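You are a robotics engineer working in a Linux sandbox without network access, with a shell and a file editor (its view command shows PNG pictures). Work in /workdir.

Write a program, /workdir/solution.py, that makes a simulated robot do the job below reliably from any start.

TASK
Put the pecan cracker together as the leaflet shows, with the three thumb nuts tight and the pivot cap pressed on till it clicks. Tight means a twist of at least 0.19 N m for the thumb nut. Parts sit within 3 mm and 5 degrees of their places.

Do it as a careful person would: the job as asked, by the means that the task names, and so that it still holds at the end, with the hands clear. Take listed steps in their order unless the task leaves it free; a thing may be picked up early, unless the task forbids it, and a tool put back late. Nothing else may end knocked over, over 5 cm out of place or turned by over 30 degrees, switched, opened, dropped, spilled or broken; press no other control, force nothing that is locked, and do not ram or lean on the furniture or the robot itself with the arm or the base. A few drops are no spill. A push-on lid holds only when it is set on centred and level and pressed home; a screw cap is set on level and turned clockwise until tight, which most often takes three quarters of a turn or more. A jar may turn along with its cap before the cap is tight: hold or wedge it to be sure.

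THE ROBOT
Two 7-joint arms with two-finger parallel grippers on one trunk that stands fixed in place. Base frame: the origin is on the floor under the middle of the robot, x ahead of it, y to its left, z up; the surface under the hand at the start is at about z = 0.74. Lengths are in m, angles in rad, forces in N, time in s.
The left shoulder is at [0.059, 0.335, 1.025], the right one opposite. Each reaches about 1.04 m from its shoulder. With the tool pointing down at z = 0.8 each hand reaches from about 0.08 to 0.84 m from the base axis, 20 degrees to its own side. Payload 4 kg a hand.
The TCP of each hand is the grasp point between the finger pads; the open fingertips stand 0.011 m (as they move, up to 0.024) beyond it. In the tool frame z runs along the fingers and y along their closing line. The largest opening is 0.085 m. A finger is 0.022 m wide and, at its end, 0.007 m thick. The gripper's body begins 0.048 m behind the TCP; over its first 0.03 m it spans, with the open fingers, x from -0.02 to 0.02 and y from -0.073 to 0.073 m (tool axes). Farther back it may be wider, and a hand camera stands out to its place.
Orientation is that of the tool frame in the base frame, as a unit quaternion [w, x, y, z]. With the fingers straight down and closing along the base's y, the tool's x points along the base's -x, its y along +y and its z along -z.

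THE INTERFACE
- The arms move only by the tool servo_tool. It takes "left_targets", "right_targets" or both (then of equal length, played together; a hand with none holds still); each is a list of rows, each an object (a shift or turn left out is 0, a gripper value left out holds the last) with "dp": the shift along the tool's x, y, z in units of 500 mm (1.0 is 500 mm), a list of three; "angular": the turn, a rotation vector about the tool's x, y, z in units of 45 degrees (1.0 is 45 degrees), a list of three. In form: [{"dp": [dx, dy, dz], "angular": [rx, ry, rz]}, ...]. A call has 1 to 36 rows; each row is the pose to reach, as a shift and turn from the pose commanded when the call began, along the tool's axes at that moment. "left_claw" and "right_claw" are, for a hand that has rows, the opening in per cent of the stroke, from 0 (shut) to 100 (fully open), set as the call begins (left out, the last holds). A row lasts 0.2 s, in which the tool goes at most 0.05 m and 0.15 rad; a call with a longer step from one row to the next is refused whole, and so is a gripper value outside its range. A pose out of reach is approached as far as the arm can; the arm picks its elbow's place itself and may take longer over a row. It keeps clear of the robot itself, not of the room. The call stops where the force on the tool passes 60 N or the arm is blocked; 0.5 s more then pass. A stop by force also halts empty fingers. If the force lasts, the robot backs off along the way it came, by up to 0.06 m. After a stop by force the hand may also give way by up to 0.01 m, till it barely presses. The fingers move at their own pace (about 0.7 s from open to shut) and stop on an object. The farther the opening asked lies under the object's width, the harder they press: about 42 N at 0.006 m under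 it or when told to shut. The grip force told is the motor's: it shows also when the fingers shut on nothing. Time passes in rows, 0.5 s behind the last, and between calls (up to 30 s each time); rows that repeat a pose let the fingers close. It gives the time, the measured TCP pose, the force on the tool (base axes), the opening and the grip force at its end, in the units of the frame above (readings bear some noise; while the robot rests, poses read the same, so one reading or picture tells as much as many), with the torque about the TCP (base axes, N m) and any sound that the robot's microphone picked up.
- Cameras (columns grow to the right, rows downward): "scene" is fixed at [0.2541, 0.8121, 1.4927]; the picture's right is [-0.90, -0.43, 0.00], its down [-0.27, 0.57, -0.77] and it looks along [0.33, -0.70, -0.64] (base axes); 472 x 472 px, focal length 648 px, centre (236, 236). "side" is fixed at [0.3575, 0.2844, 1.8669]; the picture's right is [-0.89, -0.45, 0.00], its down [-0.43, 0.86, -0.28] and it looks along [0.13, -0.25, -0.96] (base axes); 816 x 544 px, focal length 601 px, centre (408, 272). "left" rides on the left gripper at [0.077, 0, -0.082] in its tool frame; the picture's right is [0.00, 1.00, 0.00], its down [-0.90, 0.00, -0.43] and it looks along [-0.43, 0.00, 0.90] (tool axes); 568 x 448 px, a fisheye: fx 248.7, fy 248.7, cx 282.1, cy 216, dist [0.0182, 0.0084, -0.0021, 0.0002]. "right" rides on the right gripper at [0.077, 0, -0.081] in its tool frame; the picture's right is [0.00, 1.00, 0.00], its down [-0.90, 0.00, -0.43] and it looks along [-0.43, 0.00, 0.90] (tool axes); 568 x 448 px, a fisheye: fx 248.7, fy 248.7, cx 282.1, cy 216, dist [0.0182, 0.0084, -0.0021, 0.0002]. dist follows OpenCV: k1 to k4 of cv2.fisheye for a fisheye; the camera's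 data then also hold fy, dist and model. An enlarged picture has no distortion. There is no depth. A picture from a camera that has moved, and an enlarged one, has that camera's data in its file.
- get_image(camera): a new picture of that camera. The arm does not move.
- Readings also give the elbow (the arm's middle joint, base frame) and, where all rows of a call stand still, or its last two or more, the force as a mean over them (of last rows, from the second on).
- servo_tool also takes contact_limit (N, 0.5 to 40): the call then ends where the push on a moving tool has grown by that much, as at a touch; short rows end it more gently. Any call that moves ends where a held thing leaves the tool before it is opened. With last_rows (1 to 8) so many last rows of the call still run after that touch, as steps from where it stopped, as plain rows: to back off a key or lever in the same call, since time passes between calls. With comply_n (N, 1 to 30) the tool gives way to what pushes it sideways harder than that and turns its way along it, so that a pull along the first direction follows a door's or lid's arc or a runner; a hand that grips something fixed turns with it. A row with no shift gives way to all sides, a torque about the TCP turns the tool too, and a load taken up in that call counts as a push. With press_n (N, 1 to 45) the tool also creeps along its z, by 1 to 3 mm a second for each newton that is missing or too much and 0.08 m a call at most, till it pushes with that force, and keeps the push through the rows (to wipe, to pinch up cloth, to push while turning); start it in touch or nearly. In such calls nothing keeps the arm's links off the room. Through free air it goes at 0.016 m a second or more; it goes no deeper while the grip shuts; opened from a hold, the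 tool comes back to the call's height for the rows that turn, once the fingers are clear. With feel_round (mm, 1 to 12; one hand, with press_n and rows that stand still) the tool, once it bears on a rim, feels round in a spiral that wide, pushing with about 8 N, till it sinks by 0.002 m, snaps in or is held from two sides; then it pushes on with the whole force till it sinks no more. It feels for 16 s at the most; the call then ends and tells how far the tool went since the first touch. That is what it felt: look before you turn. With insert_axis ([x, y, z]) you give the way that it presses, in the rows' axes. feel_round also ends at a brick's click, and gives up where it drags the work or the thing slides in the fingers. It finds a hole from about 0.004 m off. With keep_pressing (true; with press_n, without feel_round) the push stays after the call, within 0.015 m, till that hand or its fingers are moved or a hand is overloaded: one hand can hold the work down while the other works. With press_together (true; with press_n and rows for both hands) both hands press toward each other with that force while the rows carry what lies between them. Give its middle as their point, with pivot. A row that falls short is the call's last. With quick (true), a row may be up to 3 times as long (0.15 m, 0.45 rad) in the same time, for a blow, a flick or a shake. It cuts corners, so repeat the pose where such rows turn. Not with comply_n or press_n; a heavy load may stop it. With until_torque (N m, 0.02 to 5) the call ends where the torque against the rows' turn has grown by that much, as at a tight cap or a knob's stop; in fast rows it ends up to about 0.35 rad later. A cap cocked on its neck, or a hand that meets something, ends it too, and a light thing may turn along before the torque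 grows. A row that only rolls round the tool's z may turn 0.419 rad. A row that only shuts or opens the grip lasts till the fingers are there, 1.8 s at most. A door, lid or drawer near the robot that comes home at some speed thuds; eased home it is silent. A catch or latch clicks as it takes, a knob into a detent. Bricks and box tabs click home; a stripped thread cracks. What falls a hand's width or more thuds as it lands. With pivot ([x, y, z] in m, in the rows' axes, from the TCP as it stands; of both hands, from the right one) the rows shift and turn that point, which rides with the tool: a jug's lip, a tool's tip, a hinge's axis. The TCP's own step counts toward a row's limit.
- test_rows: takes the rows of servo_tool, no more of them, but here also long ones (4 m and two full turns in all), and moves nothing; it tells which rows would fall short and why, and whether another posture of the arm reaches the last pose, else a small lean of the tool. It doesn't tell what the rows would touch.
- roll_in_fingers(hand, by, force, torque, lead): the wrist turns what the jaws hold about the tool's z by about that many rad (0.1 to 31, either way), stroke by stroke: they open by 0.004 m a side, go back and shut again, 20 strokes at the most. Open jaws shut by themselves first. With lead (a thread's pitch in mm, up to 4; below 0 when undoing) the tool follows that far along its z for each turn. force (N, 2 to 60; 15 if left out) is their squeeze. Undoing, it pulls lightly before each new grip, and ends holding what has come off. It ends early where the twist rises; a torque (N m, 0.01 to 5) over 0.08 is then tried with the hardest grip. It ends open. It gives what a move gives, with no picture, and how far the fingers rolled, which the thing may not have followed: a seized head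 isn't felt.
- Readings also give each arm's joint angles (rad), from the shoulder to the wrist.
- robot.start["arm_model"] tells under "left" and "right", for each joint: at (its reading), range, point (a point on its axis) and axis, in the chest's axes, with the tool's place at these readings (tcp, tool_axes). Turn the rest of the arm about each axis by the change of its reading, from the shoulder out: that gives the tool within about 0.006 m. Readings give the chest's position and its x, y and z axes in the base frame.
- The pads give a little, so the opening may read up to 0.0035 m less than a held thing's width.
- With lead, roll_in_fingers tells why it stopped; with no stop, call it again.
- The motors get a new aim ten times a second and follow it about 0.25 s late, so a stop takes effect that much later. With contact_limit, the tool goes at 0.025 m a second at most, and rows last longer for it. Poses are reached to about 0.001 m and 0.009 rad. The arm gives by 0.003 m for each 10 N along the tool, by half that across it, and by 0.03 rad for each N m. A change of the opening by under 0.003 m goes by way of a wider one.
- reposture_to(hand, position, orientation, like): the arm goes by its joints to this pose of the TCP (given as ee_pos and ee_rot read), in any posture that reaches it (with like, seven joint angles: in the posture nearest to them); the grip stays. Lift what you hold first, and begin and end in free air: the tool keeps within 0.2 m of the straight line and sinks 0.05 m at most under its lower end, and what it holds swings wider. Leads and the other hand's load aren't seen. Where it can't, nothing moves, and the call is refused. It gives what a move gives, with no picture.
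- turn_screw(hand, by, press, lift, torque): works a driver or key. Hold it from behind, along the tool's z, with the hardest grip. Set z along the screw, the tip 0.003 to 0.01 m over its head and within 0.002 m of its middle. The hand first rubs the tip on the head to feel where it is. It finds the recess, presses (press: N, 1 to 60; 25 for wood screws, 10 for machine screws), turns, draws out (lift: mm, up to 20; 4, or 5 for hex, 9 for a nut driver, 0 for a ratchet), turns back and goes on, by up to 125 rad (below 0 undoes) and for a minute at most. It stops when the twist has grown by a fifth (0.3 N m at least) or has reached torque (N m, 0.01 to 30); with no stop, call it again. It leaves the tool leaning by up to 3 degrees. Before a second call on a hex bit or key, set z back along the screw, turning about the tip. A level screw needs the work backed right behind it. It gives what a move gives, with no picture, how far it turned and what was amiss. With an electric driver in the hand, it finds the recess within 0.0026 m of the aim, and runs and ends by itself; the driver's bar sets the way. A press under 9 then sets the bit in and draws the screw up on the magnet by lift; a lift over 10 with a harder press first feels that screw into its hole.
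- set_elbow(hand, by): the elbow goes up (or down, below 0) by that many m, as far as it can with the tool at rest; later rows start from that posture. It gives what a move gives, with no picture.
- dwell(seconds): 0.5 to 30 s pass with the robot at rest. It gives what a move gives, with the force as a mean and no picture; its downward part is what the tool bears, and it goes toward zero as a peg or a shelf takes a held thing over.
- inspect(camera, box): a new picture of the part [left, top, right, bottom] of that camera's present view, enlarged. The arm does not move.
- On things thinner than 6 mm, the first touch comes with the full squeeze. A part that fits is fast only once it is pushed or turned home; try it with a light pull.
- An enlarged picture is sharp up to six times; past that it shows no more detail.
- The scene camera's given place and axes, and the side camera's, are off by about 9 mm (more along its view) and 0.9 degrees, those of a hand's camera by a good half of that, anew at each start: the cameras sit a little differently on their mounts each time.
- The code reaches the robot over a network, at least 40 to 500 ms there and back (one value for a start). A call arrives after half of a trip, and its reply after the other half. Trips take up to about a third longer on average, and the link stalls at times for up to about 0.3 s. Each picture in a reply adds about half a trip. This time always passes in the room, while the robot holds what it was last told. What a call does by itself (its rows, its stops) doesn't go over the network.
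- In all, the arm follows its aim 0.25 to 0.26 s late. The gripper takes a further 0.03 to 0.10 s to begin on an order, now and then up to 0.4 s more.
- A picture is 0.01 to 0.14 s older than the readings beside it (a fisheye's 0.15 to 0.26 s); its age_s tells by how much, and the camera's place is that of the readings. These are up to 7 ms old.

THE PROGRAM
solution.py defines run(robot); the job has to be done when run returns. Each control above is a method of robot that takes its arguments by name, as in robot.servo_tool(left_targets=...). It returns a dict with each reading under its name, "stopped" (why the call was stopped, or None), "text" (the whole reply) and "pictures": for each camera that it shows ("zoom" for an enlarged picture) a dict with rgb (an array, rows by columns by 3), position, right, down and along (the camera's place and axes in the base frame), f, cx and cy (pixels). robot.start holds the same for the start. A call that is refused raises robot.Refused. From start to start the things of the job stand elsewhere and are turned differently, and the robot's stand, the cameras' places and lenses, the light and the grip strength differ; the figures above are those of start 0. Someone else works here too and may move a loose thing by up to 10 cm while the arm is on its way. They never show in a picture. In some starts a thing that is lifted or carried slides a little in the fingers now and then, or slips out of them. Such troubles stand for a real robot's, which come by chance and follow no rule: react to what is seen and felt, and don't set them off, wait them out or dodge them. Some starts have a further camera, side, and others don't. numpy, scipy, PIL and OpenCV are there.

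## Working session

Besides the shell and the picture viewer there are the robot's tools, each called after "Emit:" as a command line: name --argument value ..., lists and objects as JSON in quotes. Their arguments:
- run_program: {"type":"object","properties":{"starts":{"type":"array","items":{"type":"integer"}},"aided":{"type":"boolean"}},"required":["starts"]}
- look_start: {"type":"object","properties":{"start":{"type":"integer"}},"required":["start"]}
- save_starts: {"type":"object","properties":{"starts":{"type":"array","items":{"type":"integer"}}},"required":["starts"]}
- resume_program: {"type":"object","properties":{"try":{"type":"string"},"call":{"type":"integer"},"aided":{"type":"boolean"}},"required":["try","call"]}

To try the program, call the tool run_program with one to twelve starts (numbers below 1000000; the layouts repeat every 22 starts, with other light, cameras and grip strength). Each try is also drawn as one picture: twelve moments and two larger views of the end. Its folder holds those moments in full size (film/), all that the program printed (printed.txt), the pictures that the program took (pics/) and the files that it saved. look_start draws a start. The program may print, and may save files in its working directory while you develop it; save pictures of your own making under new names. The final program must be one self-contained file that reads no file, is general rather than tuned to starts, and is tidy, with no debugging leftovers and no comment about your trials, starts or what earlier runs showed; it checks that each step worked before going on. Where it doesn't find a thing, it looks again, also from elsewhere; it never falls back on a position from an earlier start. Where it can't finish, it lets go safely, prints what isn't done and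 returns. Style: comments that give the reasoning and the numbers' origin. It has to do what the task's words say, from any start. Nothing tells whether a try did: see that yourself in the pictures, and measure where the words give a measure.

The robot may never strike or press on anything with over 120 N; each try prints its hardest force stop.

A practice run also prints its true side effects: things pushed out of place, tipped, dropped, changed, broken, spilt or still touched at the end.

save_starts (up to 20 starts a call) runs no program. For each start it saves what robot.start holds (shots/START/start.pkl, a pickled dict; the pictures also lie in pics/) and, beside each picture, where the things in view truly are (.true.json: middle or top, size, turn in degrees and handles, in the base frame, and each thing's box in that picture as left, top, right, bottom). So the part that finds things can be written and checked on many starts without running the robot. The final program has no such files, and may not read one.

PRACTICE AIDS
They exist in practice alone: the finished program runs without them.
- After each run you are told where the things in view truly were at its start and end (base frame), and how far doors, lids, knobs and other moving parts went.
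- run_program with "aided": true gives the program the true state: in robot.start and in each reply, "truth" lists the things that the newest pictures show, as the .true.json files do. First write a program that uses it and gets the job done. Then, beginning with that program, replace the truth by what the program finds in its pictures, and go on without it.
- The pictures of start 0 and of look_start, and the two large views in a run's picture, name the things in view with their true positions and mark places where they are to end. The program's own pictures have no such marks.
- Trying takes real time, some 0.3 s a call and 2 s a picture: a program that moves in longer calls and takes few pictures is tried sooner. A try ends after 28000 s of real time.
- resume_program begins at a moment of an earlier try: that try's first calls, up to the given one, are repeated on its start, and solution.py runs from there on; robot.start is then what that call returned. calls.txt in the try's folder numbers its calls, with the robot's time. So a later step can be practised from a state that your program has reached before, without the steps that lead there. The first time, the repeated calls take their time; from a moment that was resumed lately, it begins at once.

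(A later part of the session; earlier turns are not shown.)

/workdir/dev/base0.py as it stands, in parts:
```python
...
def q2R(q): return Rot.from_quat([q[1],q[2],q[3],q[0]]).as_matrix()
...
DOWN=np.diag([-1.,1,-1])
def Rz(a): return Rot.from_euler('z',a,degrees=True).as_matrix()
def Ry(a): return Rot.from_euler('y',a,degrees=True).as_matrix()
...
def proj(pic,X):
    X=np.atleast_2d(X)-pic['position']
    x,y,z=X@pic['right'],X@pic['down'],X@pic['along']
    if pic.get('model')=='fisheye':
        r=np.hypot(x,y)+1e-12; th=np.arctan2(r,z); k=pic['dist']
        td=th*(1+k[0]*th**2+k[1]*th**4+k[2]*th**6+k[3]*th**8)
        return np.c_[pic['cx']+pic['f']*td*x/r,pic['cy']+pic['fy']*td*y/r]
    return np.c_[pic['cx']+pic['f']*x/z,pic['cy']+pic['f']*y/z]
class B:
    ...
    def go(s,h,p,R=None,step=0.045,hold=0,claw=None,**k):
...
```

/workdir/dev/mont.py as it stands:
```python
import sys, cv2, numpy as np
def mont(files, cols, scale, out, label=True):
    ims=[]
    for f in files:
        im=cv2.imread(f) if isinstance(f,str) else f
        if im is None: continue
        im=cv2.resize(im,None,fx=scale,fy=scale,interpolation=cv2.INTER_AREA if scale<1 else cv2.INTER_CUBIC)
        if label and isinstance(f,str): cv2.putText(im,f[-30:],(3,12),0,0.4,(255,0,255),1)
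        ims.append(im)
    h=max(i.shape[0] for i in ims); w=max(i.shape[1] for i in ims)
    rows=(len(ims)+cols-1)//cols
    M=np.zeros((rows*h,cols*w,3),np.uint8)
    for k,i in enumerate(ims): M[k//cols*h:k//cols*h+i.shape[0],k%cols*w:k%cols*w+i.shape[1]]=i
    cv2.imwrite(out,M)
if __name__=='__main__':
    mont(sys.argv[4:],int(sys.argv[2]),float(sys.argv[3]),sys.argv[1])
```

View /workdir/out/m1.png

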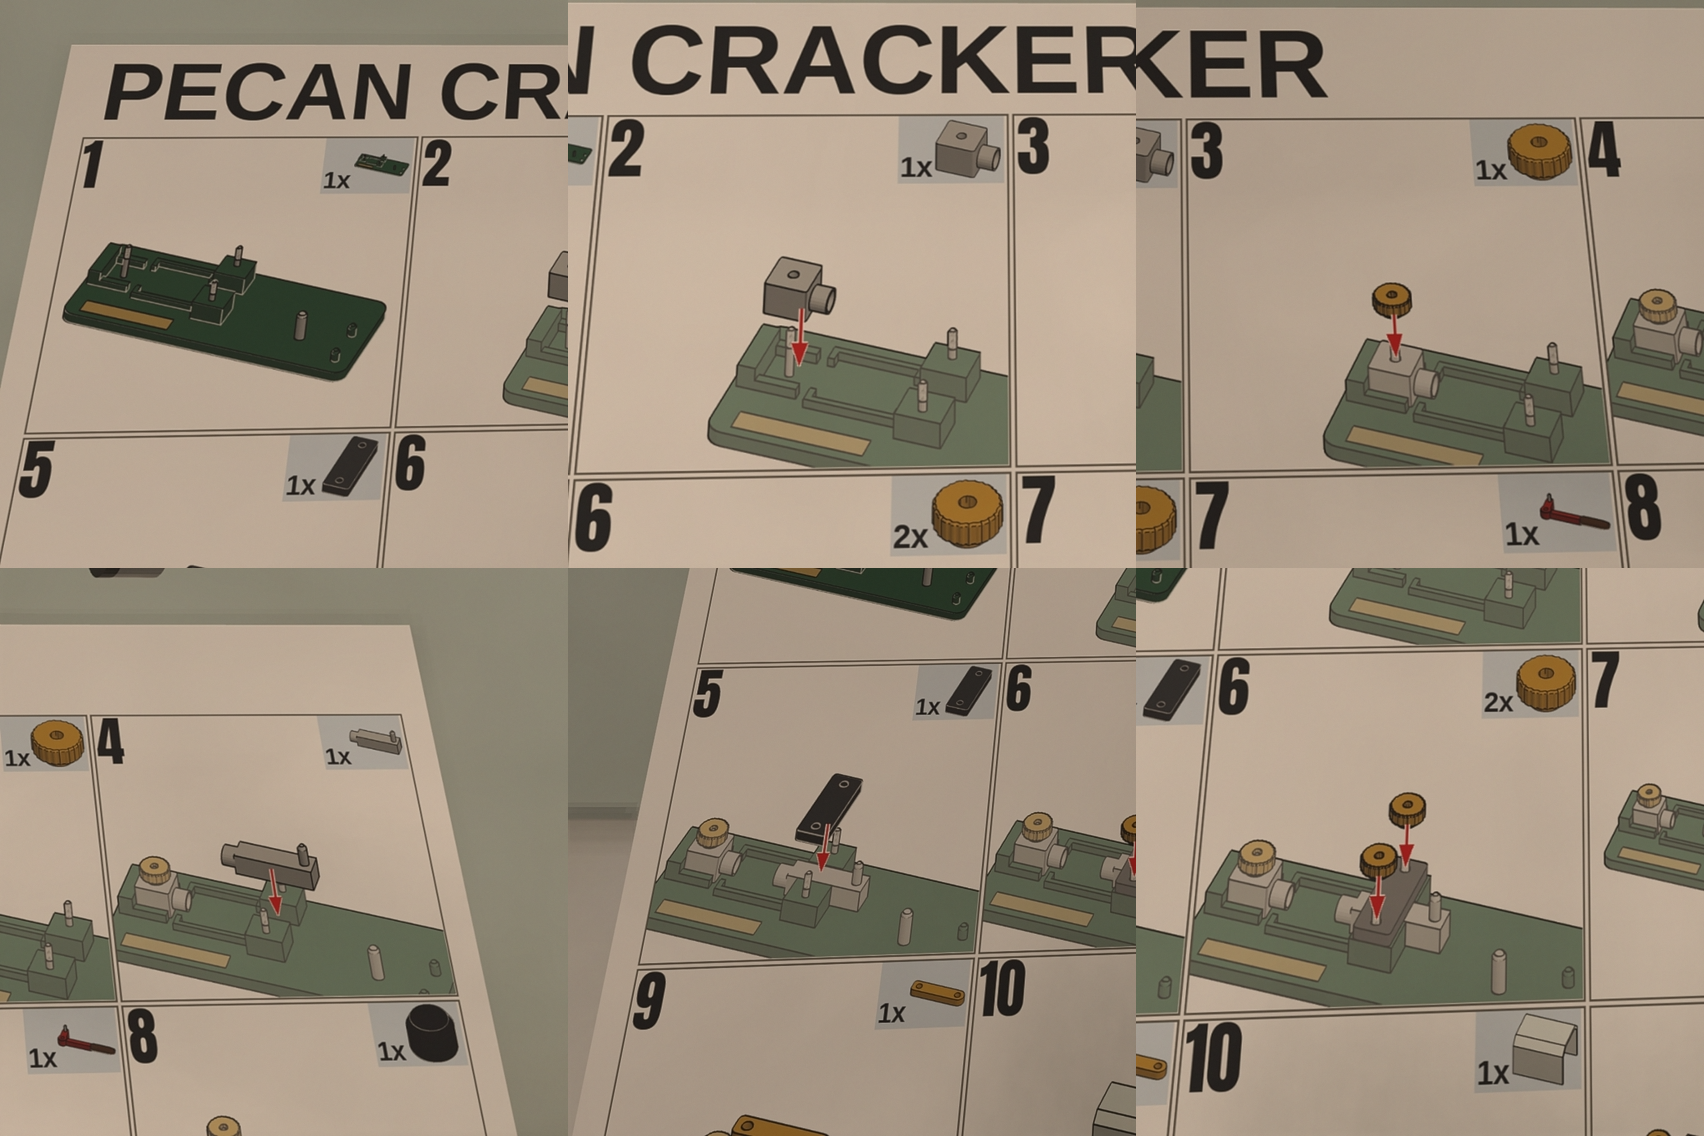

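View /workdir/out/m2.png

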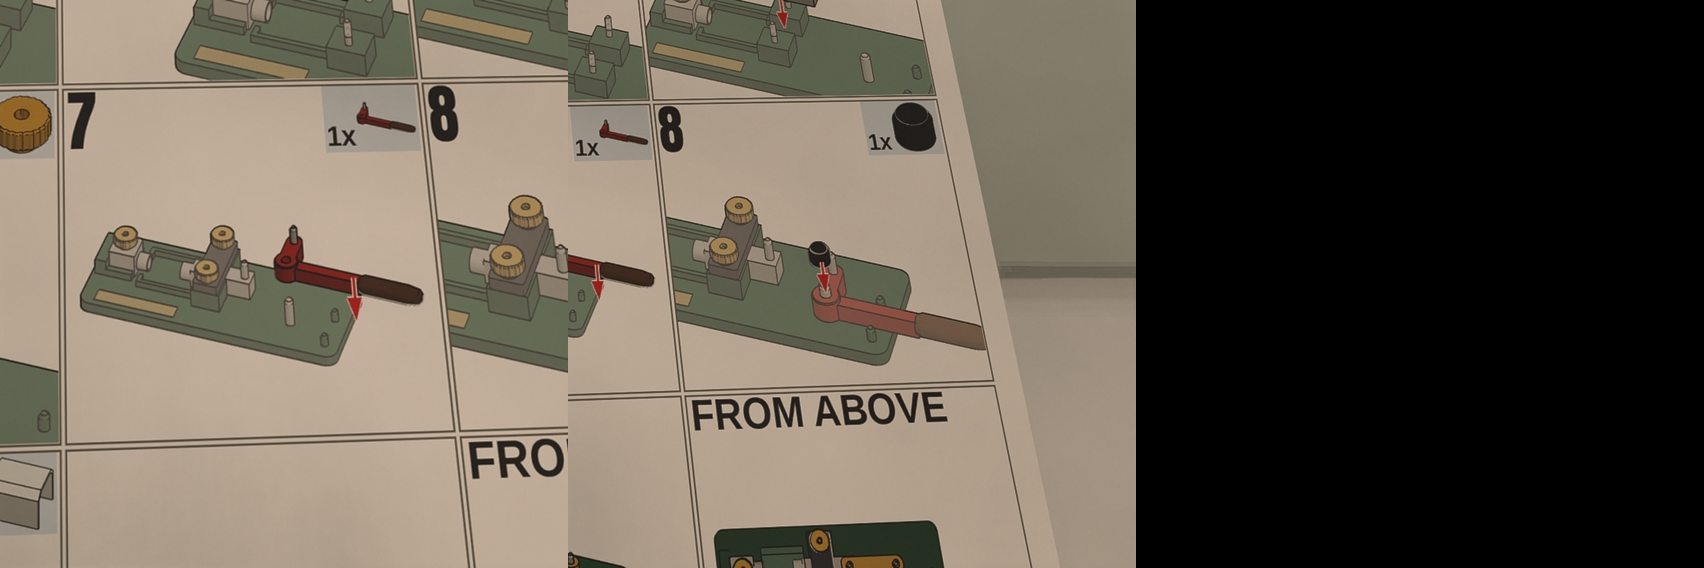

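```bash
cd /workdir; cat >> dev/base0.py <<'E'
    def zoom(s,h,name,X,half):
        # box round point X with given half size (px) in hand camera
        tcp=np.array(s.last[h+'_ee_pos']); R=q2R(s.last[h+'_ee_rot'])
        pic=dict(position=tcp+R@[0.077,0,-0.082],right=R@[0,1,0],down=R@[-0.903,0,-0.43],along=R@[-0.43,0,0.903],f=248.7,fy=248.7,cx=282.1,cy=216,dist=[0.0182,0.0084,-0.0021,0.0002],model='fisheye')
        u,v=proj(pic,X)[0]
        u=np.clip(u,half,568-half); v=np.clip(v,half,448-half)
        return s.pic(h,name,[u-half,v-half,u+half,v+half])
E
cat dev/base0.py > solution.py; cat >> solution.py <<'E'
def run(robot):
    b=B(robot)
    b.go('right',[0.45,-0.4,1.05],DOWN)
    b.go('left',[0.70,0.035,1.0],Ry(-35)@DOWN)
    b.go('left',[0.80,0.035,0.93],Ry(-35)@DOWN,hold=3)
    p=b.pic('left','leaf')
    c=np.array([0.924,0.035,0.873]); 
    for i,(u,v) in enumerate([(u,v) for v in (-0.115,) for u in (0.145,0.048,-0.048,-0.145)]):
        X=c+np.array([0.5*v-u*0.035,u,0.86*v])
        b.zoom('left','p%02d'%i,X,70)
    b.go('left',[0.80,-0.09,0.9],Ry(-35)@DOWN,hold=3)
    b.zoom('left','p10',c+np.array([0.5*-0.115+0.005,-0.145,0.86*-0.115]),90)
    b.zoom('left','p11',c+np.array([0.5*-0.115+0.005,-0.048,0.86*-0.115]),90)
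    b.go('left',[0.6,0.1,1.0],DOWN)
E
```

```text
(no output)
```

Emit:
run_program --starts '[0]' --aided true

```text
start 0: the program ran to its end; ended at 9 s after 12 calls; force stops 0; side effects: none; picture: runs/005_start0/film.png
truly, at the start (base frame, m): cracker bed middle [0.65, 0.063, 0.769], turned -35.0 degrees; anvil block middle [0.714, 0.293, 0.753], turned -170.0 degrees; ram middle [0.78, 0.267, 0.76], turned -97.0 degrees; keeper plate middle [0.628, 0.243, 0.745], turned -116.0 degrees; cracker lever middle [0.806, -0.291, 0.76], turned -176.0 degrees; connecting bar middle [0.503, -0.113, 0.745], turned -34.0 degrees; shell guard middle [0.674, 0.396, 0.76], turned -59.0 degrees; thumb nut middle [0.672, -0.108, 0.747], turned 39.0 degrees; thumb nut middle [0.401, -0.224, 0.747], turned 168.0 degrees; thumb nut middle [0.463, -0.214, 0.747], turned 15.0 degrees; pivot cap middle [0.597, -0.136, 0.748], turned 15.0 degrees; parts tray middle [0.55, -0.29, 0.745], turned -90.0 degrees
truly, at the end (base frame, m): cracker bed middle [0.65, 0.063, 0.769], turned -35.0 degrees; anvil block middle [0.714, 0.293, 0.753], turned -170.0 degrees; ram middle [0.78, 0.267, 0.76], turned -97.0 degrees; keeper plate middle [0.628, 0.243, 0.745], turned -116.0 degrees; cracker lever middle [0.806, -0.291, 0.76], turned -176.0 degrees; connecting bar middle [0.503, -0.113, 0.745], turned -34.0 degrees; shell guard middle [0.674, 0.396, 0.76], turned -59.0 degrees; thumb nut middle [0.672, -0.108, 0.747], turned 39.0 degrees; thumb nut middle [0.401, -0.224, 0.747], turned 168.0 degrees; thumb nut middle [0.463, -0.214, 0.747], turned 15.0 degrees; pivot cap middle [0.597, -0.136, 0.748], turned 15.0 degrees; parts tray middle [0.55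, -0.29, 0.745], turned -90.0 degrees; leaflet middle [0.924, 0.035, 0.873], turned -88.0 degrees
t 1.4 right [0.4492, -0.3996, 1.0513] [0.002, -0.001, 1.0, 0.003] F [0.9, 1.4, 0.5] T [-0.06, 0.0, 0.02] op 0.0852 0.0 stop None
      | right joints allow a turn about the tool's z of: [6.283, -0.873]
t 3.1 left [0.7002, 0.0341, 1.0011] [0.297, -0.002, 0.955, 0.001] F [0.5, 0.1, -0.4] T [-0.02, 0.04, -0.03] op 0.0852 0.1 stop None
      | left joints allow a turn about the tool's z of: [1.047, -6.283]
t 4.9 left [0.8008, 0.035, 0.9315] [0.299, -0.001, 0.954, -0.001] F [0.2, 0.3, 0.7] T [0.0, -0.01, -0.01] op 0.0852 0.0 stop None
      | left joints allow a turn about the tool's z of: [0.873, -6.109]
t 7.2 left [0.8005, -0.0902, 0.901] [0.301, 0.0, 0.954, 0.0] F [0.5, 0.0, 0.3] T [-0.01, 0.02, 0.04] op 0.0852 0.0 stop None
      | left joints allow a turn about the tool's z of: [0.698, -5.585]
t 9.4 left [0.6019, 0.1004, 0.9987] [0.001, 0.0, 1.0, 0.0] F [0.0, 0.1, 0.0] T [-0.05, -0.04, -0.03] op 0.0852 0.0 stop None
      | left joints allow a turn about the tool's z of: [0.698, -6.109]
```

```bash
cd /workdir; python3 - <<'E'
import cv2,glob,sys
sys.path.insert(0,'dev')
from mont import mont
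fs=sorted(glob.glob('runs/005_start0/pics/*zoom.png'))
ims=[cv2.rotate(cv2.imread(f),cv2.ROTATE_180) for f in fs]
mont(ims[:6],3,1.1,'out/m1.png')
E
```

```text
(no output)
```

View /workdir/out/m1.png

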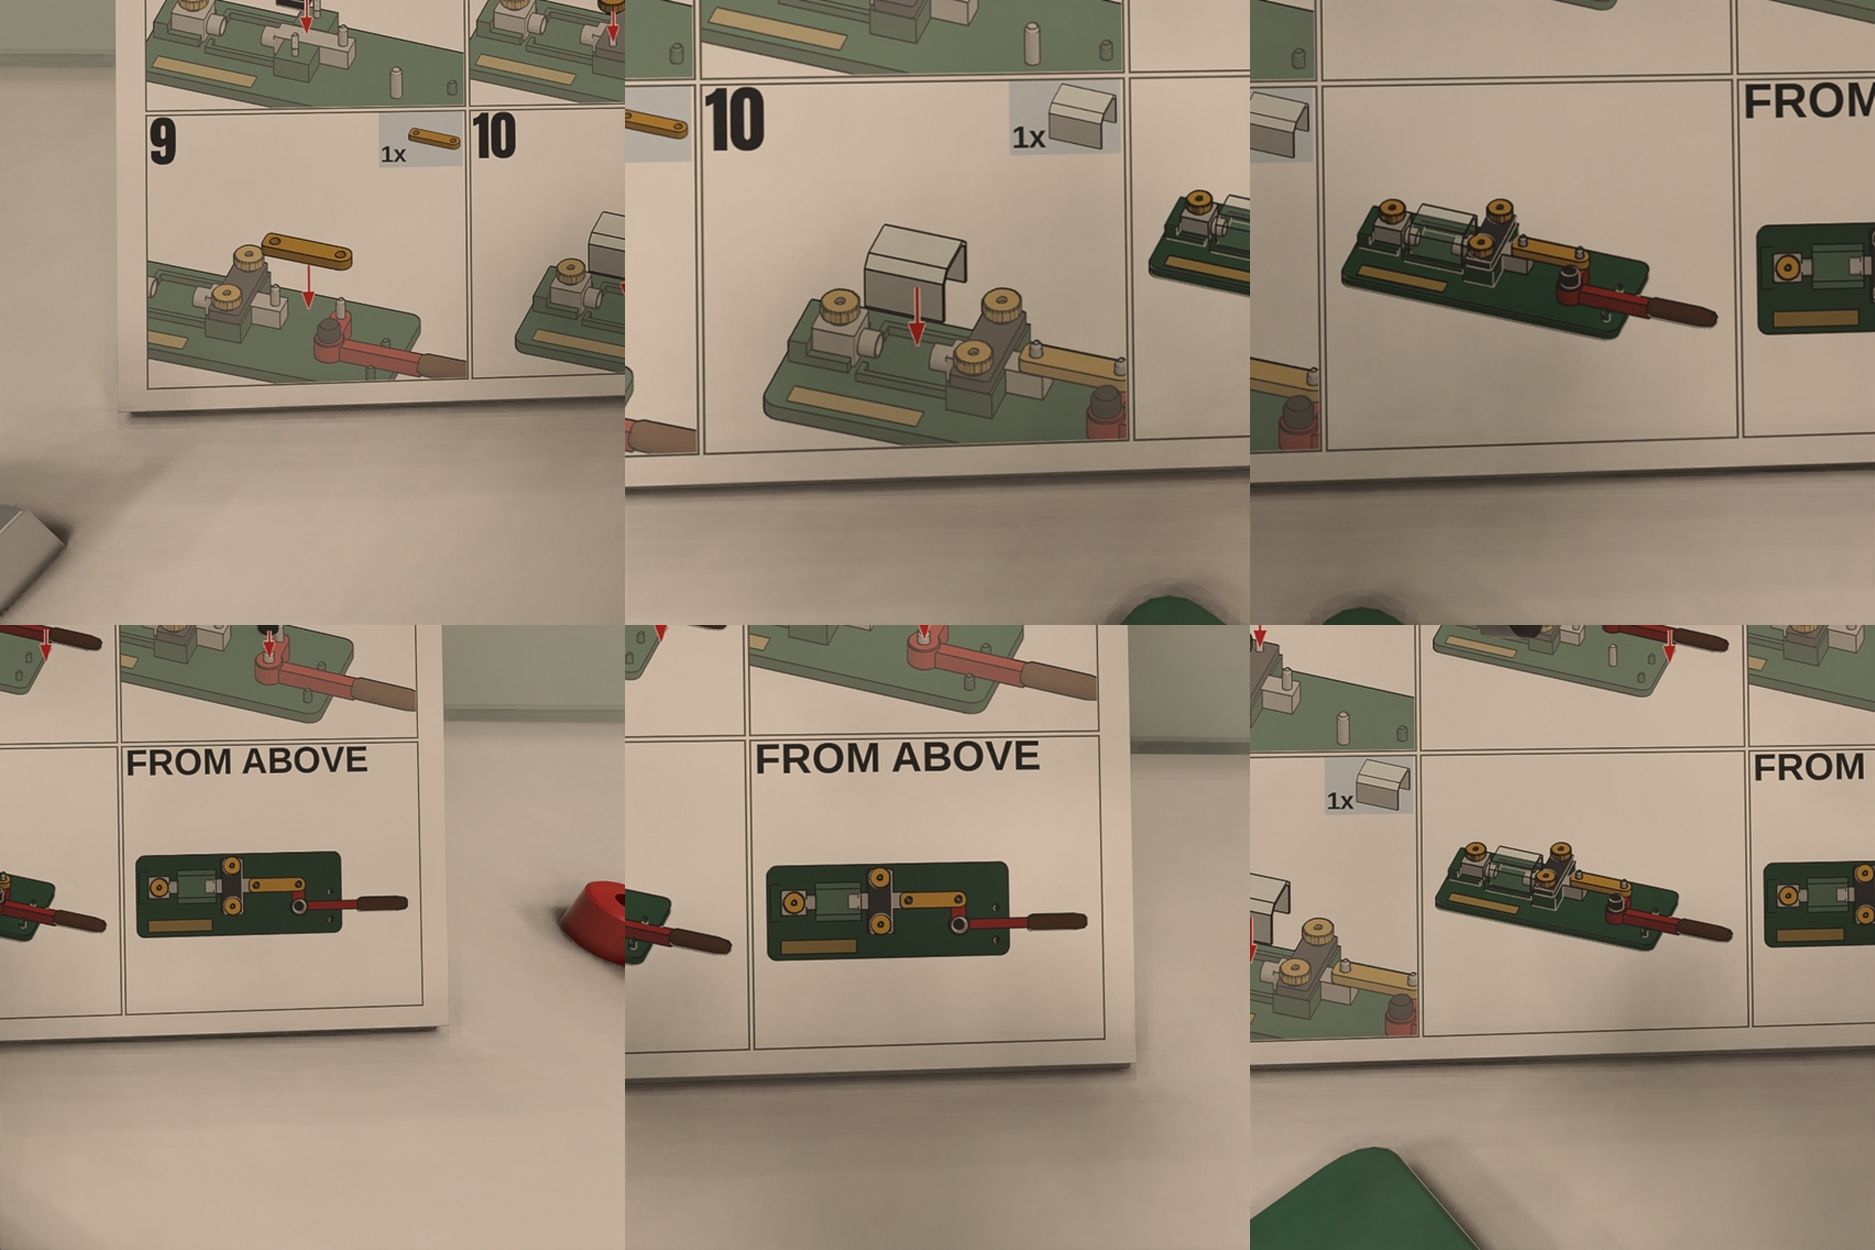

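```bash
cd /workdir; cat >> dev/base0.py <<'E'
    def view(s,h,X,dist,yaw,tilt,name,half,ahead=12):
        # camera looks at X from dist, line of sight tilt deg off vertical (toward heading yaw); X lies 'ahead' deg above the picture centre
        Rc=Rz(yaw)@Ry(-(tilt-25.4+ahead))@DOWN
        d=Rz(yaw)@Ry(-tilt)@np.array([0,0,-1.])
        cam=np.array(X)-d*dist
        tcp=cam-Rc@[0.077,0,-0.082]
        if tcp[2]<0.83: print('too low',name,tcp); return
        p=s.P[h].copy(); 
        s.go(h,tcp,Rc,hold=3)
        return s.zoom(h,name,X,half)
E
cat dev/base0.py > solution.py; cat >> solution.py <<'E'
def run(robot):
    b=B(robot)
    b.go('right',[0.45,-0.45,1.05],DOWN)
    b.go('left',[0.45,0.04,1.0],DOWN)
    c=np.array([0.45,0.04,0.76]); ax=Rz(79)@[1,0,0]
    i=0
    for yaw,tilt in ((-11,0),(-11,30),(-60,25),(-101,0),(-101,35),(-150,25),(-191,0),(-191,30)):
        b.view('left',c,0.27,yaw,tilt,'bed%02d'%i,140); i+=1
        for u in (-0.1,-0.01,0.1):
            b.zoom('left','bed%02d'%i,c+ax*u,60); i+=1
    b.go('left',[0.45,0.04,1.0],Rz(-90)@DOWN)
    b.go('left',[0.5,0.2,1.0],DOWN)
    for n,X in (('anv',[0.71,0.07,0.753]),('bar',[0.62,0.06,0.745]),('gua',[0.58,0.29,0.76]),('ram',[0.70,0.24,0.76]),('kee',[0.78,0.23,0.745]),('nut',[0.70,-0.01,0.747])):
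        for j,(yaw,tilt) in enumerate(((0,0),(0,35),(-70,30),(-70,10))):
            b.view('left',X,0.21,yaw,tilt,n+'%02d'%j,64 if n!='nut' else 48)
    b.go('left',[0.45,0.45,1.05],DOWN)
    for n,X in (('lev',[0.73,-0.13,0.76]),('cap',[0.74,-0.29,0.748]),('nutr',[0.41,-0.25,0.747]),('tray',[0.55,-0.29,0.745])):
        for j,(yaw,tilt) in enumerate(((0,0),(0,35),(70,30),(70,10))):
            b.view('right',X,0.21,yaw,tilt,n+'%02d'%j,{'lev':110,'tray':130}.get(n,48))
E
```

```text
(no output)
```

Emit:
run_program --starts '[21]' --aided true

```text
start 21: the program ran to its end; ended at 160 s after 125 calls; force stops 0; side effects: white table is still touched; picture: runs/006_start21/film.png
truly, at the start (base frame, m): cracker bed middle [0.45, 0.038, 0.769], turned 79.0 degrees; anvil block middle [0.711, 0.075, 0.753], turned -89.0 degrees; ram middle [0.697, 0.241, 0.76], turned -37.0 degrees; keeper plate middle [0.784, 0.229, 0.745], turned -27.0 degrees; cracker lever middle [0.728, -0.129, 0.76], turned -164.0 degrees; connecting bar middle [0.621, 0.062, 0.745], turned -174.0 degrees; shell guard middle [0.578, 0.286, 0.76], turned -120.0 degrees; thumb nut middle [0.745, -0.4, 0.747], turned 119.0 degrees; thumb nut middle [0.412, -0.254, 0.747], turned -97.0 degrees; thumb nut middle [0.697, -0.007, 0.747], turned -21.0 degrees; pivot cap middle [0.744, -0.291, 0.748], turned 109.0 degrees; parts tray middle [0.55, -0.29, 0.745], turned -90.0 degrees
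truly, at the end (base frame, m): cracker bed middle [0.45, 0.038, 0.769], turned 79.0 degrees; anvil block middle [0.711, 0.075, 0.753], turned -89.0 degrees; ram middle [0.697, 0.241, 0.76], turned -37.0 degrees; keeper plate middle [0.784, 0.229, 0.745], turned -27.0 degrees; cracker lever middle [0.728, -0.129, 0.76], turned -164.0 degrees; connecting bar middle [0.621, 0.062, 0.745], turned -174.0 degrees; shell guard middle [0.578, 0.286, 0.76], turned -120.0 degrees; thumb nut middle [0.745, -0.4, 0.747], turned 119.0 degrees; thumb nut middle [0.412, -0.254, 0.747], turned -97.0 degrees; thumb nut middle [0.697, -0.007, 0.747], turned -21.0 degrees; pivot cap middle [0.744, -0.291, 0.748], turned 109.0 degrees; parts tray middle [0.609, -0.312, 0.745], turned -100.0 degrees
s allow a turn about the tool's z of: [5.585, -0.524]
t 127.5 right [0.5782, -0.3814, 0.8509] [0.29, 0.167, 0.935, 0.115] F [0.3, 0.1, 0.0] T [-0.02, -0.05, -0.01] op 0.0853 0.2 stop None
      | right joints allow a turn about the tool's z of: [4.887, -1.396]
t 133.4 right [0.5909, -0.3935, 0.8509] [0.3, -0.428, 0.845, 0.117] F [-0.7, 0.2, 0.3] T [-0.01, 0.03, 0.02] op 0.0853 0.0 stop None
      | right joints allow a turn about the tool's z of: [5.411, -1.571]
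t 135.8 right [0.6167, -0.3596, 0.8625] [0.147, -0.445, 0.883, 0.042] F [-0.4, -0.1, -0.3] T [-0.05, -0.01, 0.0] op 0.0853 0.0 stop None
      | right joints allow a turn about the tool's z of: [5.061, -1.92]
t 139.4 right [0.352, -0.2629, 0.8049] [-0.002, 0.124, 0.979, 0.16] F [-0.4, 0.6, -0.6] T [0.01, -0.04, -0.01] op 0.0853 0.0 stop None
      | right joints allow a turn about the tool's z of: [4.189, -3.142]
t 141.6 right [0.3361, -0.2584, 0.8045] [0.06, 0.135, 0.977, 0.151] F [-0.2, -0.2, -0.1] T [0.02, -0.01, 0.0] op 0.0853 0.1 stop None
      | right hand out of reach, approached as far as the arm can: row 2 (row 2: joint 4 at its end (1 is at the shoulder); short by 0.014 m and 0.122 rad)
      | right joints allow a turn about the tool's z of: [4.189, -3.142]
t 145.2 right [0.3501, -0.2682, 0.8006] [0.123, -0.435, 0.847, 0.28] F [-0.3, -0.1, -1.0] T [-0.04, 0.0, 0.0] op 0.0853 0.1 stop None
      | right joints allow a turn about the tool's z of: [5.585, -1.745]
t 147.5 right [0.3746, -0.2317, 0.8059] [-0.025, -0.48, 0.854, 0.2] F [0.8, 0.6, -0.2] T [0.01, 0.0, -0.02] op 0.0853 0.1 stop None
      | right joints allow a turn about the tool's z of: [5.236, -1.92]
t 151.1 right [0.5244, -0.3156, 0.7474] [-0.237, 0.089, 0.953, 0.166] F [-13.8, 10.0, 48.5] T [-1.89, -0.12, -0.17] op 0.0805 0.2 stop None
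      | right joints allow a turn about the tool's z of: [3.665, -2.967]
t 154.0 right [0.4627, -0.3163, 0.7568] [0.063, 0.135, 0.978, 0.149] F [3.6, 0.0, 7.3] T [-0.23, 0.06, 0.15] op 0.0846 0.1 stop None
      | right joints allow a turn about the tool's z of: [4.189, -2.967]
t 157.5 right [0.4724, -0.3282, 0.7528] [0.123, -0.433, 0.85, 0.274] F [-6.1, -2.6, 13.7] T [-0.3, -0.15, -0.16] op 0.0814 0.0 stop None
      | right joints allow a turn about the tool's z of: [5.411, -1.571]
t 159.9 right [0.4973, -0.2931, 0.7569] [-0.026, -0.474, 0.859, 0.194] F [-0.9, -4.3, 10.4] T [-0.33, -0.22, -0.11] op 0.0841 0.0 stop None
      | right joints allow a turn about the tool's z of: [5.061, -1.745]
```

```bash
cd /workdir; grep -v "joints allow" runs/006_start21/printed.txt | cut -c1-200 | head -70; cat > dev/pk.py <<'E'
import sys,pickle,cv2
sys.path.insert(0,'/workdir/dev')
from mont import mont
ims=[]
for f in sys.argv[4:]:
    im=pickle.load(open(f,'rb'))['rgb'][:,:,::-1].copy(); cv2.putText(im,f.split('/')[-1][:-4],(3,14),0,0.5,(255,0,255),1); ims.append(im)
mont(ims,int(sys.argv[2]),float(sys.argv[3]),sys.argv[1])
E
python3 dev/pk.py out/m1.png 4 0.8 runs/006_start21/bed0[0-7].pkl runs/006_start21/bed1[6-9].pkl
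```

```text
t 2.5 right [0.4503, -0.4499, 1.0491] [0.0, 0.0, 1.0, 0.0] F [-0.5, 0.2, 0.4] T [-0.01, 0.0, 0.0] op 0.0853 0.1 stop None
t 4.0 left [0.4503, 0.0406, 1.0002] [0.001, -0.001, 1.0, 0.002] F [-0.6, -0.1, 0.3] T [0.0, 0.01, -0.03] op 0.0851 0.0 stop None
t 6.0 left [0.5064, 0.0299, 0.9321] [-0.118, 0.095, 0.988, 0.011] F [-0.4, 0.6, 0.4] T [0.02, 0.04, 0.01] op 0.0851 0.1 stop None
t 9.8 left [0.4135, 0.0463, 0.9382] [0.144, 0.093, 0.985, -0.014] F [0.1, -0.3, 0.1] T [0.01, -0.02, 0.0] op 0.0851 0.0 stop None
t 14.3 left [0.4391, 0.0596, 0.9386] [0.089, 0.497, 0.862, -0.051] F [1.0, 0.3, 0.0] T [-0.01, -0.01, 0.03] op 0.0851 0.0 stop None
t 18.1 left [0.4388, 0.0037, 0.9322] [-0.035, 0.712, 0.699, 0.056] F [0.2, 0.1, -0.3] T [0.01, -0.01, -0.01] op 0.0851 0.0 stop None
      | left hand out of reach, approached as far as the arm can: row 5 (row 5: joint 6, 7 at its end (1 is at the shoulder); short by 0.006 m and 0.07 rad)
t 21.8 left [0.4403, 0.1017, 0.9235] [0.156, 0.698, 0.685, -0.139] F [-0.7, -0.3, -0.2] T [0.01, -0.02, -0.02] op 0.0851 0.0 stop None
      | left hand out of reach, approached as far as the arm can: row 5 (row 5: joint 6, 7 at its end (1 is at the shoulder); short by 0.01 m and 0.07 rad)
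t 24.4 left [0.4392, 0.1012, 0.9236] [0.155, 0.699, 0.684, -0.139] F [-0.5, -0.6, -0.3] T [0.0, 0.0, 0.02] op 0.0851 0.1 stop None
      | left hand out of reach, approached as far as the arm can: row 1 (row 1: joint 6, 7 at its end (1 is at the shoulder); short by 0.006 m and 0.122 rad)
t 26.9 left [0.4381, 0.0994, 0.9236] [0.152, 0.703, 0.681, -0.134] F [0.2, -0.1, 0.7] T [-0.05, 0.02, -0.01] op 0.0851 0.2 stop None
      | left hand out of reach, approached as far as the arm can: row 1 (row 1: joint 6, 7 at its end (1 is at the shoulder); short by 0.01 m and 0.122 rad)
t 29.6 left [0.4366, 0.1036, 0.9219] [0.159, 0.701, 0.68, -0.141] F [0.1, 0.5, 0.5] T [-0.01, 0.03, 0.01] op 0.0851 0.1 stop None
      | left hand out of reach, approached as far as the arm can: row 1 (row 1: joint 6, 7 at its end (1 is at the shoulder); short by 0.018 m and 0.105 rad)
t 34.6 left [0.4326, 0.0753, 0.9893] [0.009, -0.084, 0.994, -0.069] F [-1.2, -0.2, -0.3] T [0.0, -0.03, -0.04] op 0.0851 0.0 stop None
t 37.8 left [0.2682, 0.097, 0.9815] [0.043, 0.764, -0.642, 0.057] F [0.1, -0.5, 0.4] T [-0.02, 0.0, 0.02] op 0.0851 0.0 stop None
t 40.8 left [0.355, 0.36, 0.8095] [0.118, 0.75, -0.634, 0.146] F [-0.4, 0.5, 0.3] T [-0.02, 0.0, -0.02] op 0.0851 0.1 stop None
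t 43.6 left [0.368, 0.2895, 0.8344] [-0.078, 0.759, -0.64, -0.088] F [0.0, 0.7, 0.5] T [0.02, 0.0, -0.04] op 0.0851 0.1 stop None
t 47.2 left [0.3577, 0.304, 0.8322] [0.137, -0.263, 0.954, -0.034] F [-0.4, 0.6, 0.0] T [0.01, -0.01, -0.01] op 0.0851 0.1 stop None
t 49.6 left [0.3954, 0.3238, 0.826] [-0.031, -0.253, 0.964, -0.08] F [-0.2, 0.4, -0.2] T [-0.03, -0.01, 0.01] op 0.0851 0.2 stop None
t 53.2 left [0.3794, 0.2725, 0.8155] [0.118, 0.75, -0.634, 0.143] F [-0.1, -0.7, -0.5] T [-0.03, 0.01, 0.0] op 0.0851 0.0 stop None
t 55.9 left [0.3916, 0.2014, 0.8378] [-0.076, 0.76, -0.639, -0.088] F [-0.7, 0.0, -0.1] T [0.04, 0.02, 0.02] op 0.0851 0.1 stop None
t 59.5 left [0.3822, 0.2163, 0.8369] [0.136, -0.262, 0.955, -0.034] F [-0.3, 0.2, 0.7] T [0.0, 0.0, 0.01] op 0.0851 0.1 stop None
t 61.9 left [0.4196, 0.2363, 0.8298] [-0.03, -0.254, 0.963, -0.081] F [0.6, 0.5, 0.2] T [-0.02, 0.0, 0.02] op 0.0851 0.0 stop None
t 64.3 left [0.2675, 0.2127, 0.8341] [-0.088, -0.574, 0.805, -0.122] F [-1.4, 0.4, -0.7] T [-0.01, -0.01, -0.02] op 0.0851 0.0 stop None
      | left hand out of reach, approached as far as the arm can: row 6 (row 6: joint 4 at its end (1 is at the shoulder); short by 0.02 m and 0.087 rad)
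t 67.2 left [0.2417, 0.1434, 0.8485] [0.159, -0.583, 0.795, 0.058] F [1.2, 0.6, -0.1] T [0.0, -0.01, 0.0] op 0.0851 0.1 stop None
t 69.9 left [0.2415, 0.1543, 0.8492] [0.179, -0.184, 0.966, -0.009] F [-0.3, -0.6, -0.2] T [-0.01, -0.01, 0.01] op 0.0851 0.1 stop None
      | left hand out of reach, approached as far as the arm can: row 7 (row 7: joint 4 at its end (1 is at the shoulder); short by 0.003 m and 0.07 rad)
t 72.4 left [0.2817, 0.1696, 0.8472] [0.009, -0.182, 0.982, -0.041] F [0.2, -0.5, 0.1] T [-0.02, 0.0, 0.01] op 0.0851 0.1 stop None
t 76.2 left [0.2968, 0.3334, 0.8317] [0.07, 0.702, -0.696, 0.135] F [0.1, -0.2, -0.2] T [0.02, 0.03, 0.03] op 0.0851 0.1 stop None
t 79.0 left [0.2966, 0.2594, 0.8473] [-0.141, 0.71, -0.685, -0.084] F [-0.8, 0.6, -0.4] T [-0.01, -0.01, 0.04] op 0.0851 0.1 stop None
t 81.2 left [0.2935, 0.267, 0.8473] [0.169, -0.469, 0.866, 0.039] F [-0.8, 0.6, 0.3] T [0.02, 0.02, -0.07] op 0.0851 0.1 stop None
      | left hand out of reach, approached as far as the arm can: row 5 (row 5: joint 4 at its end (1 is at the shoulder); short by 0.002 m and 0.07 rad)
t 83.7 left [0.3177, 0.3027, 0.8453] [0.015, -0.469, 0.882, -0.041] F [0.1, -0.6, -0.3] T [-0.01, -0.05, 0.01] op 0.0851 0.1 stop None
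t 86.4 left [0.2894, 0.3319, 0.8341] [-0.004, -0.633, 0.77, -0.079] F [0.4, 1.1, 0.5] T [0.01, 0.03, 0.01] op 0.0851 0.1 stop None
      | left hand out of reach, approached as far as the arm can: row 4 (row 4: joint 4 at its end (1 is at the shoulder); short by 0.016 m and 0.14 rad)
t 87.8 left [0.2909, 0.3289, 0.8351] [0.003, -0.636, 0.768, -0.072] F [-0.4, 0.4, 0.0] T [0.02, -0.04, 0.0] op 0.0851 0.1 stop None
      | left hand out of reach, approached as far as the arm can: row 1 (row 1: joint 4 at its end (1 is at the shoulder); short by 0.012 m and 0.105 rad)
t 89.2 left [0.2917, 0.3287, 0.8348] [0.006, -0.626, 0.776, -0.074] F [0.3, 0.2, -0.3] T [-0.01, 0.01, -0.01] op 0.0851 0.0 stop None
      | left hand out of reach, approached as far as the arm can: row 1 (row 1: joint 4 at its end (1 is at the shoulder); short by 0.002 m and 0.105 rad)
t 91.6 left [0.3019, 0.3658, 0.8151] [-0.129, -0.603, 0.766, -0.182] F [-0.6, 0.1, -0.5] T [0.02, 0.01, 0.02] op 0.0851 0.0 stop None
t 95.2 left [0.4494, 0.503, 0.7589] [0.213, 0.924, -0.26, 0.185] F [-1.2, -4.0, 6.5] T [0.11, -0.06, -0.02] op 0.0841 0.0 stop None
t 98.0 left [0.5089, 0.4724, 0.7828] [0.128, 0.937, -0.309, -0.102] F [0.0, -0.2, 0.0] T [-0.02, 0.0, -0.01] op 0.0852 0.1 stop None
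t 101.5 left [0.4912, 0.4756, 0.7832] [0.005, -0.626, 0.776, -0.074] F [-0.2, 0.5, 0.2] T [-0.02, -0.01, 0.0] op 0.0852 0.1 stop None
t 103.9 left [0.5016, 0.5134, 0.763] [-0.13, -0.606, 0.764, -0.181] F [0.0, 0.0, 0.0] T [0.0, -0.03, 0.0] op 0.0852 0.1 stop None
t 108.1 left [0.4407, 0.0678, 1.1453] [0.182, 0.94, -0.281, 0.072] F [-0.1, 0.2, 0.5] T [0.01, -0.02, -0.01] op 0.0852 0.0 stop None
t 112.3 right [0.7047, -0.2077, 0.914] [-0.086, -0.002, 0.996, 0.001] F [0.3, 1.2, -1.8] T [-0.23, 0.04, 0.05] op 0.0853 0.1 stop None
      | right hand out of reach, approached as far as the arm can: row 10 (row 10: joint 4 at its end (1 is at the shoulder); short by 0.038 m and 0.017 rad)
t 115.8 right [0.6298, -0.21, 0.9234] [0.217, 0.0, 0.976, 0.001] F [-0.2, -0.4, -0.8] T [0.0, -0.04, 0.0] op 0.0853 0.1 stop None
t 119.6 right [0.6406, -0.2165, 0.9225] [0.168, -0.447, 0.877, 0.051] F [0.2, 0.1, 1.3] T [0.01, 0.02, -0.01] op 0.0853 0.0 stop None
      | right hand out of reach, approached as far as the arm can: row 8 (row 8: joint 7 at its end (1 is at the shoulder); short by 0.004 m and 0.157 rad)
t 121.1 right [0.6436, -0.2128, 0.9216] [0.147, -0.444, 0.883, 0.042] F [0.3, -0.8, -0.1] T [0.03, -0.06, 0.0] op 0.0853 0.0 stop None
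      | right hand out of reach, approached as far as the arm can: row 1 (row 1: joint 7 at its end (1 is at the shoulder); short by 0.01 m and 0.07 rad)
t 124.7 right [0.6506, -0.4012, 0.8511] [-0.003, 0.122, 0.979, 0.161] F [-0.1, 0.2, -1.0] T [-0.02, -0.01, 0.01] op 0.0853 0.0 stop None
t 127.5 right [0.5782, -0.3814, 0.8509] [0.29, 0.167, 0.935, 0.115] F [0.3, 0.1, 0.0] T [-0.02, -0.05, -0.01] op 0.0853 0.2 stop None
t 133.4 right [0.5909, -0.3935, 0.8509] [0.3, -0.428, 0.845, 0.117] F [-0.7, 0.2, 0.3] T [-0.01, 0.03, 0.02] op 0.0853 0.0 stop None
t 135.8 right [0.6167, -0.3596, 0.8625] [0.147, -0.445, 0.883, 0.042] F [-0.4, -0.1, -0.3] T [-0.05, -0.01, 0.0] op 0.0853 0.0 stop None
t 139.4 right [0.352, -0.2629, 0.8049] [-0.002, 0.124, 0.979, 0.16] F [-0.4, 0.6, -0.6] T [0.01, -0.04, -0.01] op 0.0853 0.0 stop None
t 141.6 right [0.3361, -0.2584, 0.8045] [0.06, 0.135, 0.977, 0.151] F [-0.2, -0.2, -0.1] T [0.02, -0.01, 0.0] op 0.0853 0.1 stop None
      | right hand out of reach, approached as far as the arm can: row 2 (row 2: joint 4 at its end (1 is at the shoulder); short by 0.014 m and 0.122 rad)
t 145.2 right [0.3501, -0.2682, 0.8006] [0.123, -0.435, 0.847, 0.28] F [-0.3, -0.1, -1.0] T [-0.04, 0.0, 0.0] op 0.0853 0.1 stop None
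t 147.5 right [0.3746, -0.2317, 0.8059] [-0.025, -0.48, 0.854, 0.2] F [0.8, 0.6, -0.2] T [0.01, 0.0, -0.02] op 0.0853 0.1 stop None
t 151.1 right [0.5244, -0.3156, 0.7474] [-0.237, 0.089, 0.953, 0.166] F [-13.8, 10.0, 48.5] T [-1.89, -0.12, -0.17] op 0.0805 0.2 stop None
t 154.0 right [0.4627, -0.3163, 0.7568] [0.063, 0.135, 0.978, 0.149] F [3.6, 0.0, 7.3] T [-0.23, 0.06, 0.15] op 0.0846 0.1 stop None
t 157.5 right [0.4724, -0.3282, 0.7528] [0.123, -0.433, 0.85, 0.274] F [-6.1, -2.6, 13.7] T [-0.3, -0.15, -0.16] op 0.0814 0.0 stop None
t 159.9 right [0.4973, -0.2931, 0.7569] [-0.026, -0.474, 0.859, 0.194] F [-0.9, -4.3, 10.4] T [-0.33, -0.22, -0.11] op 0.0841 0.0 stop None
```

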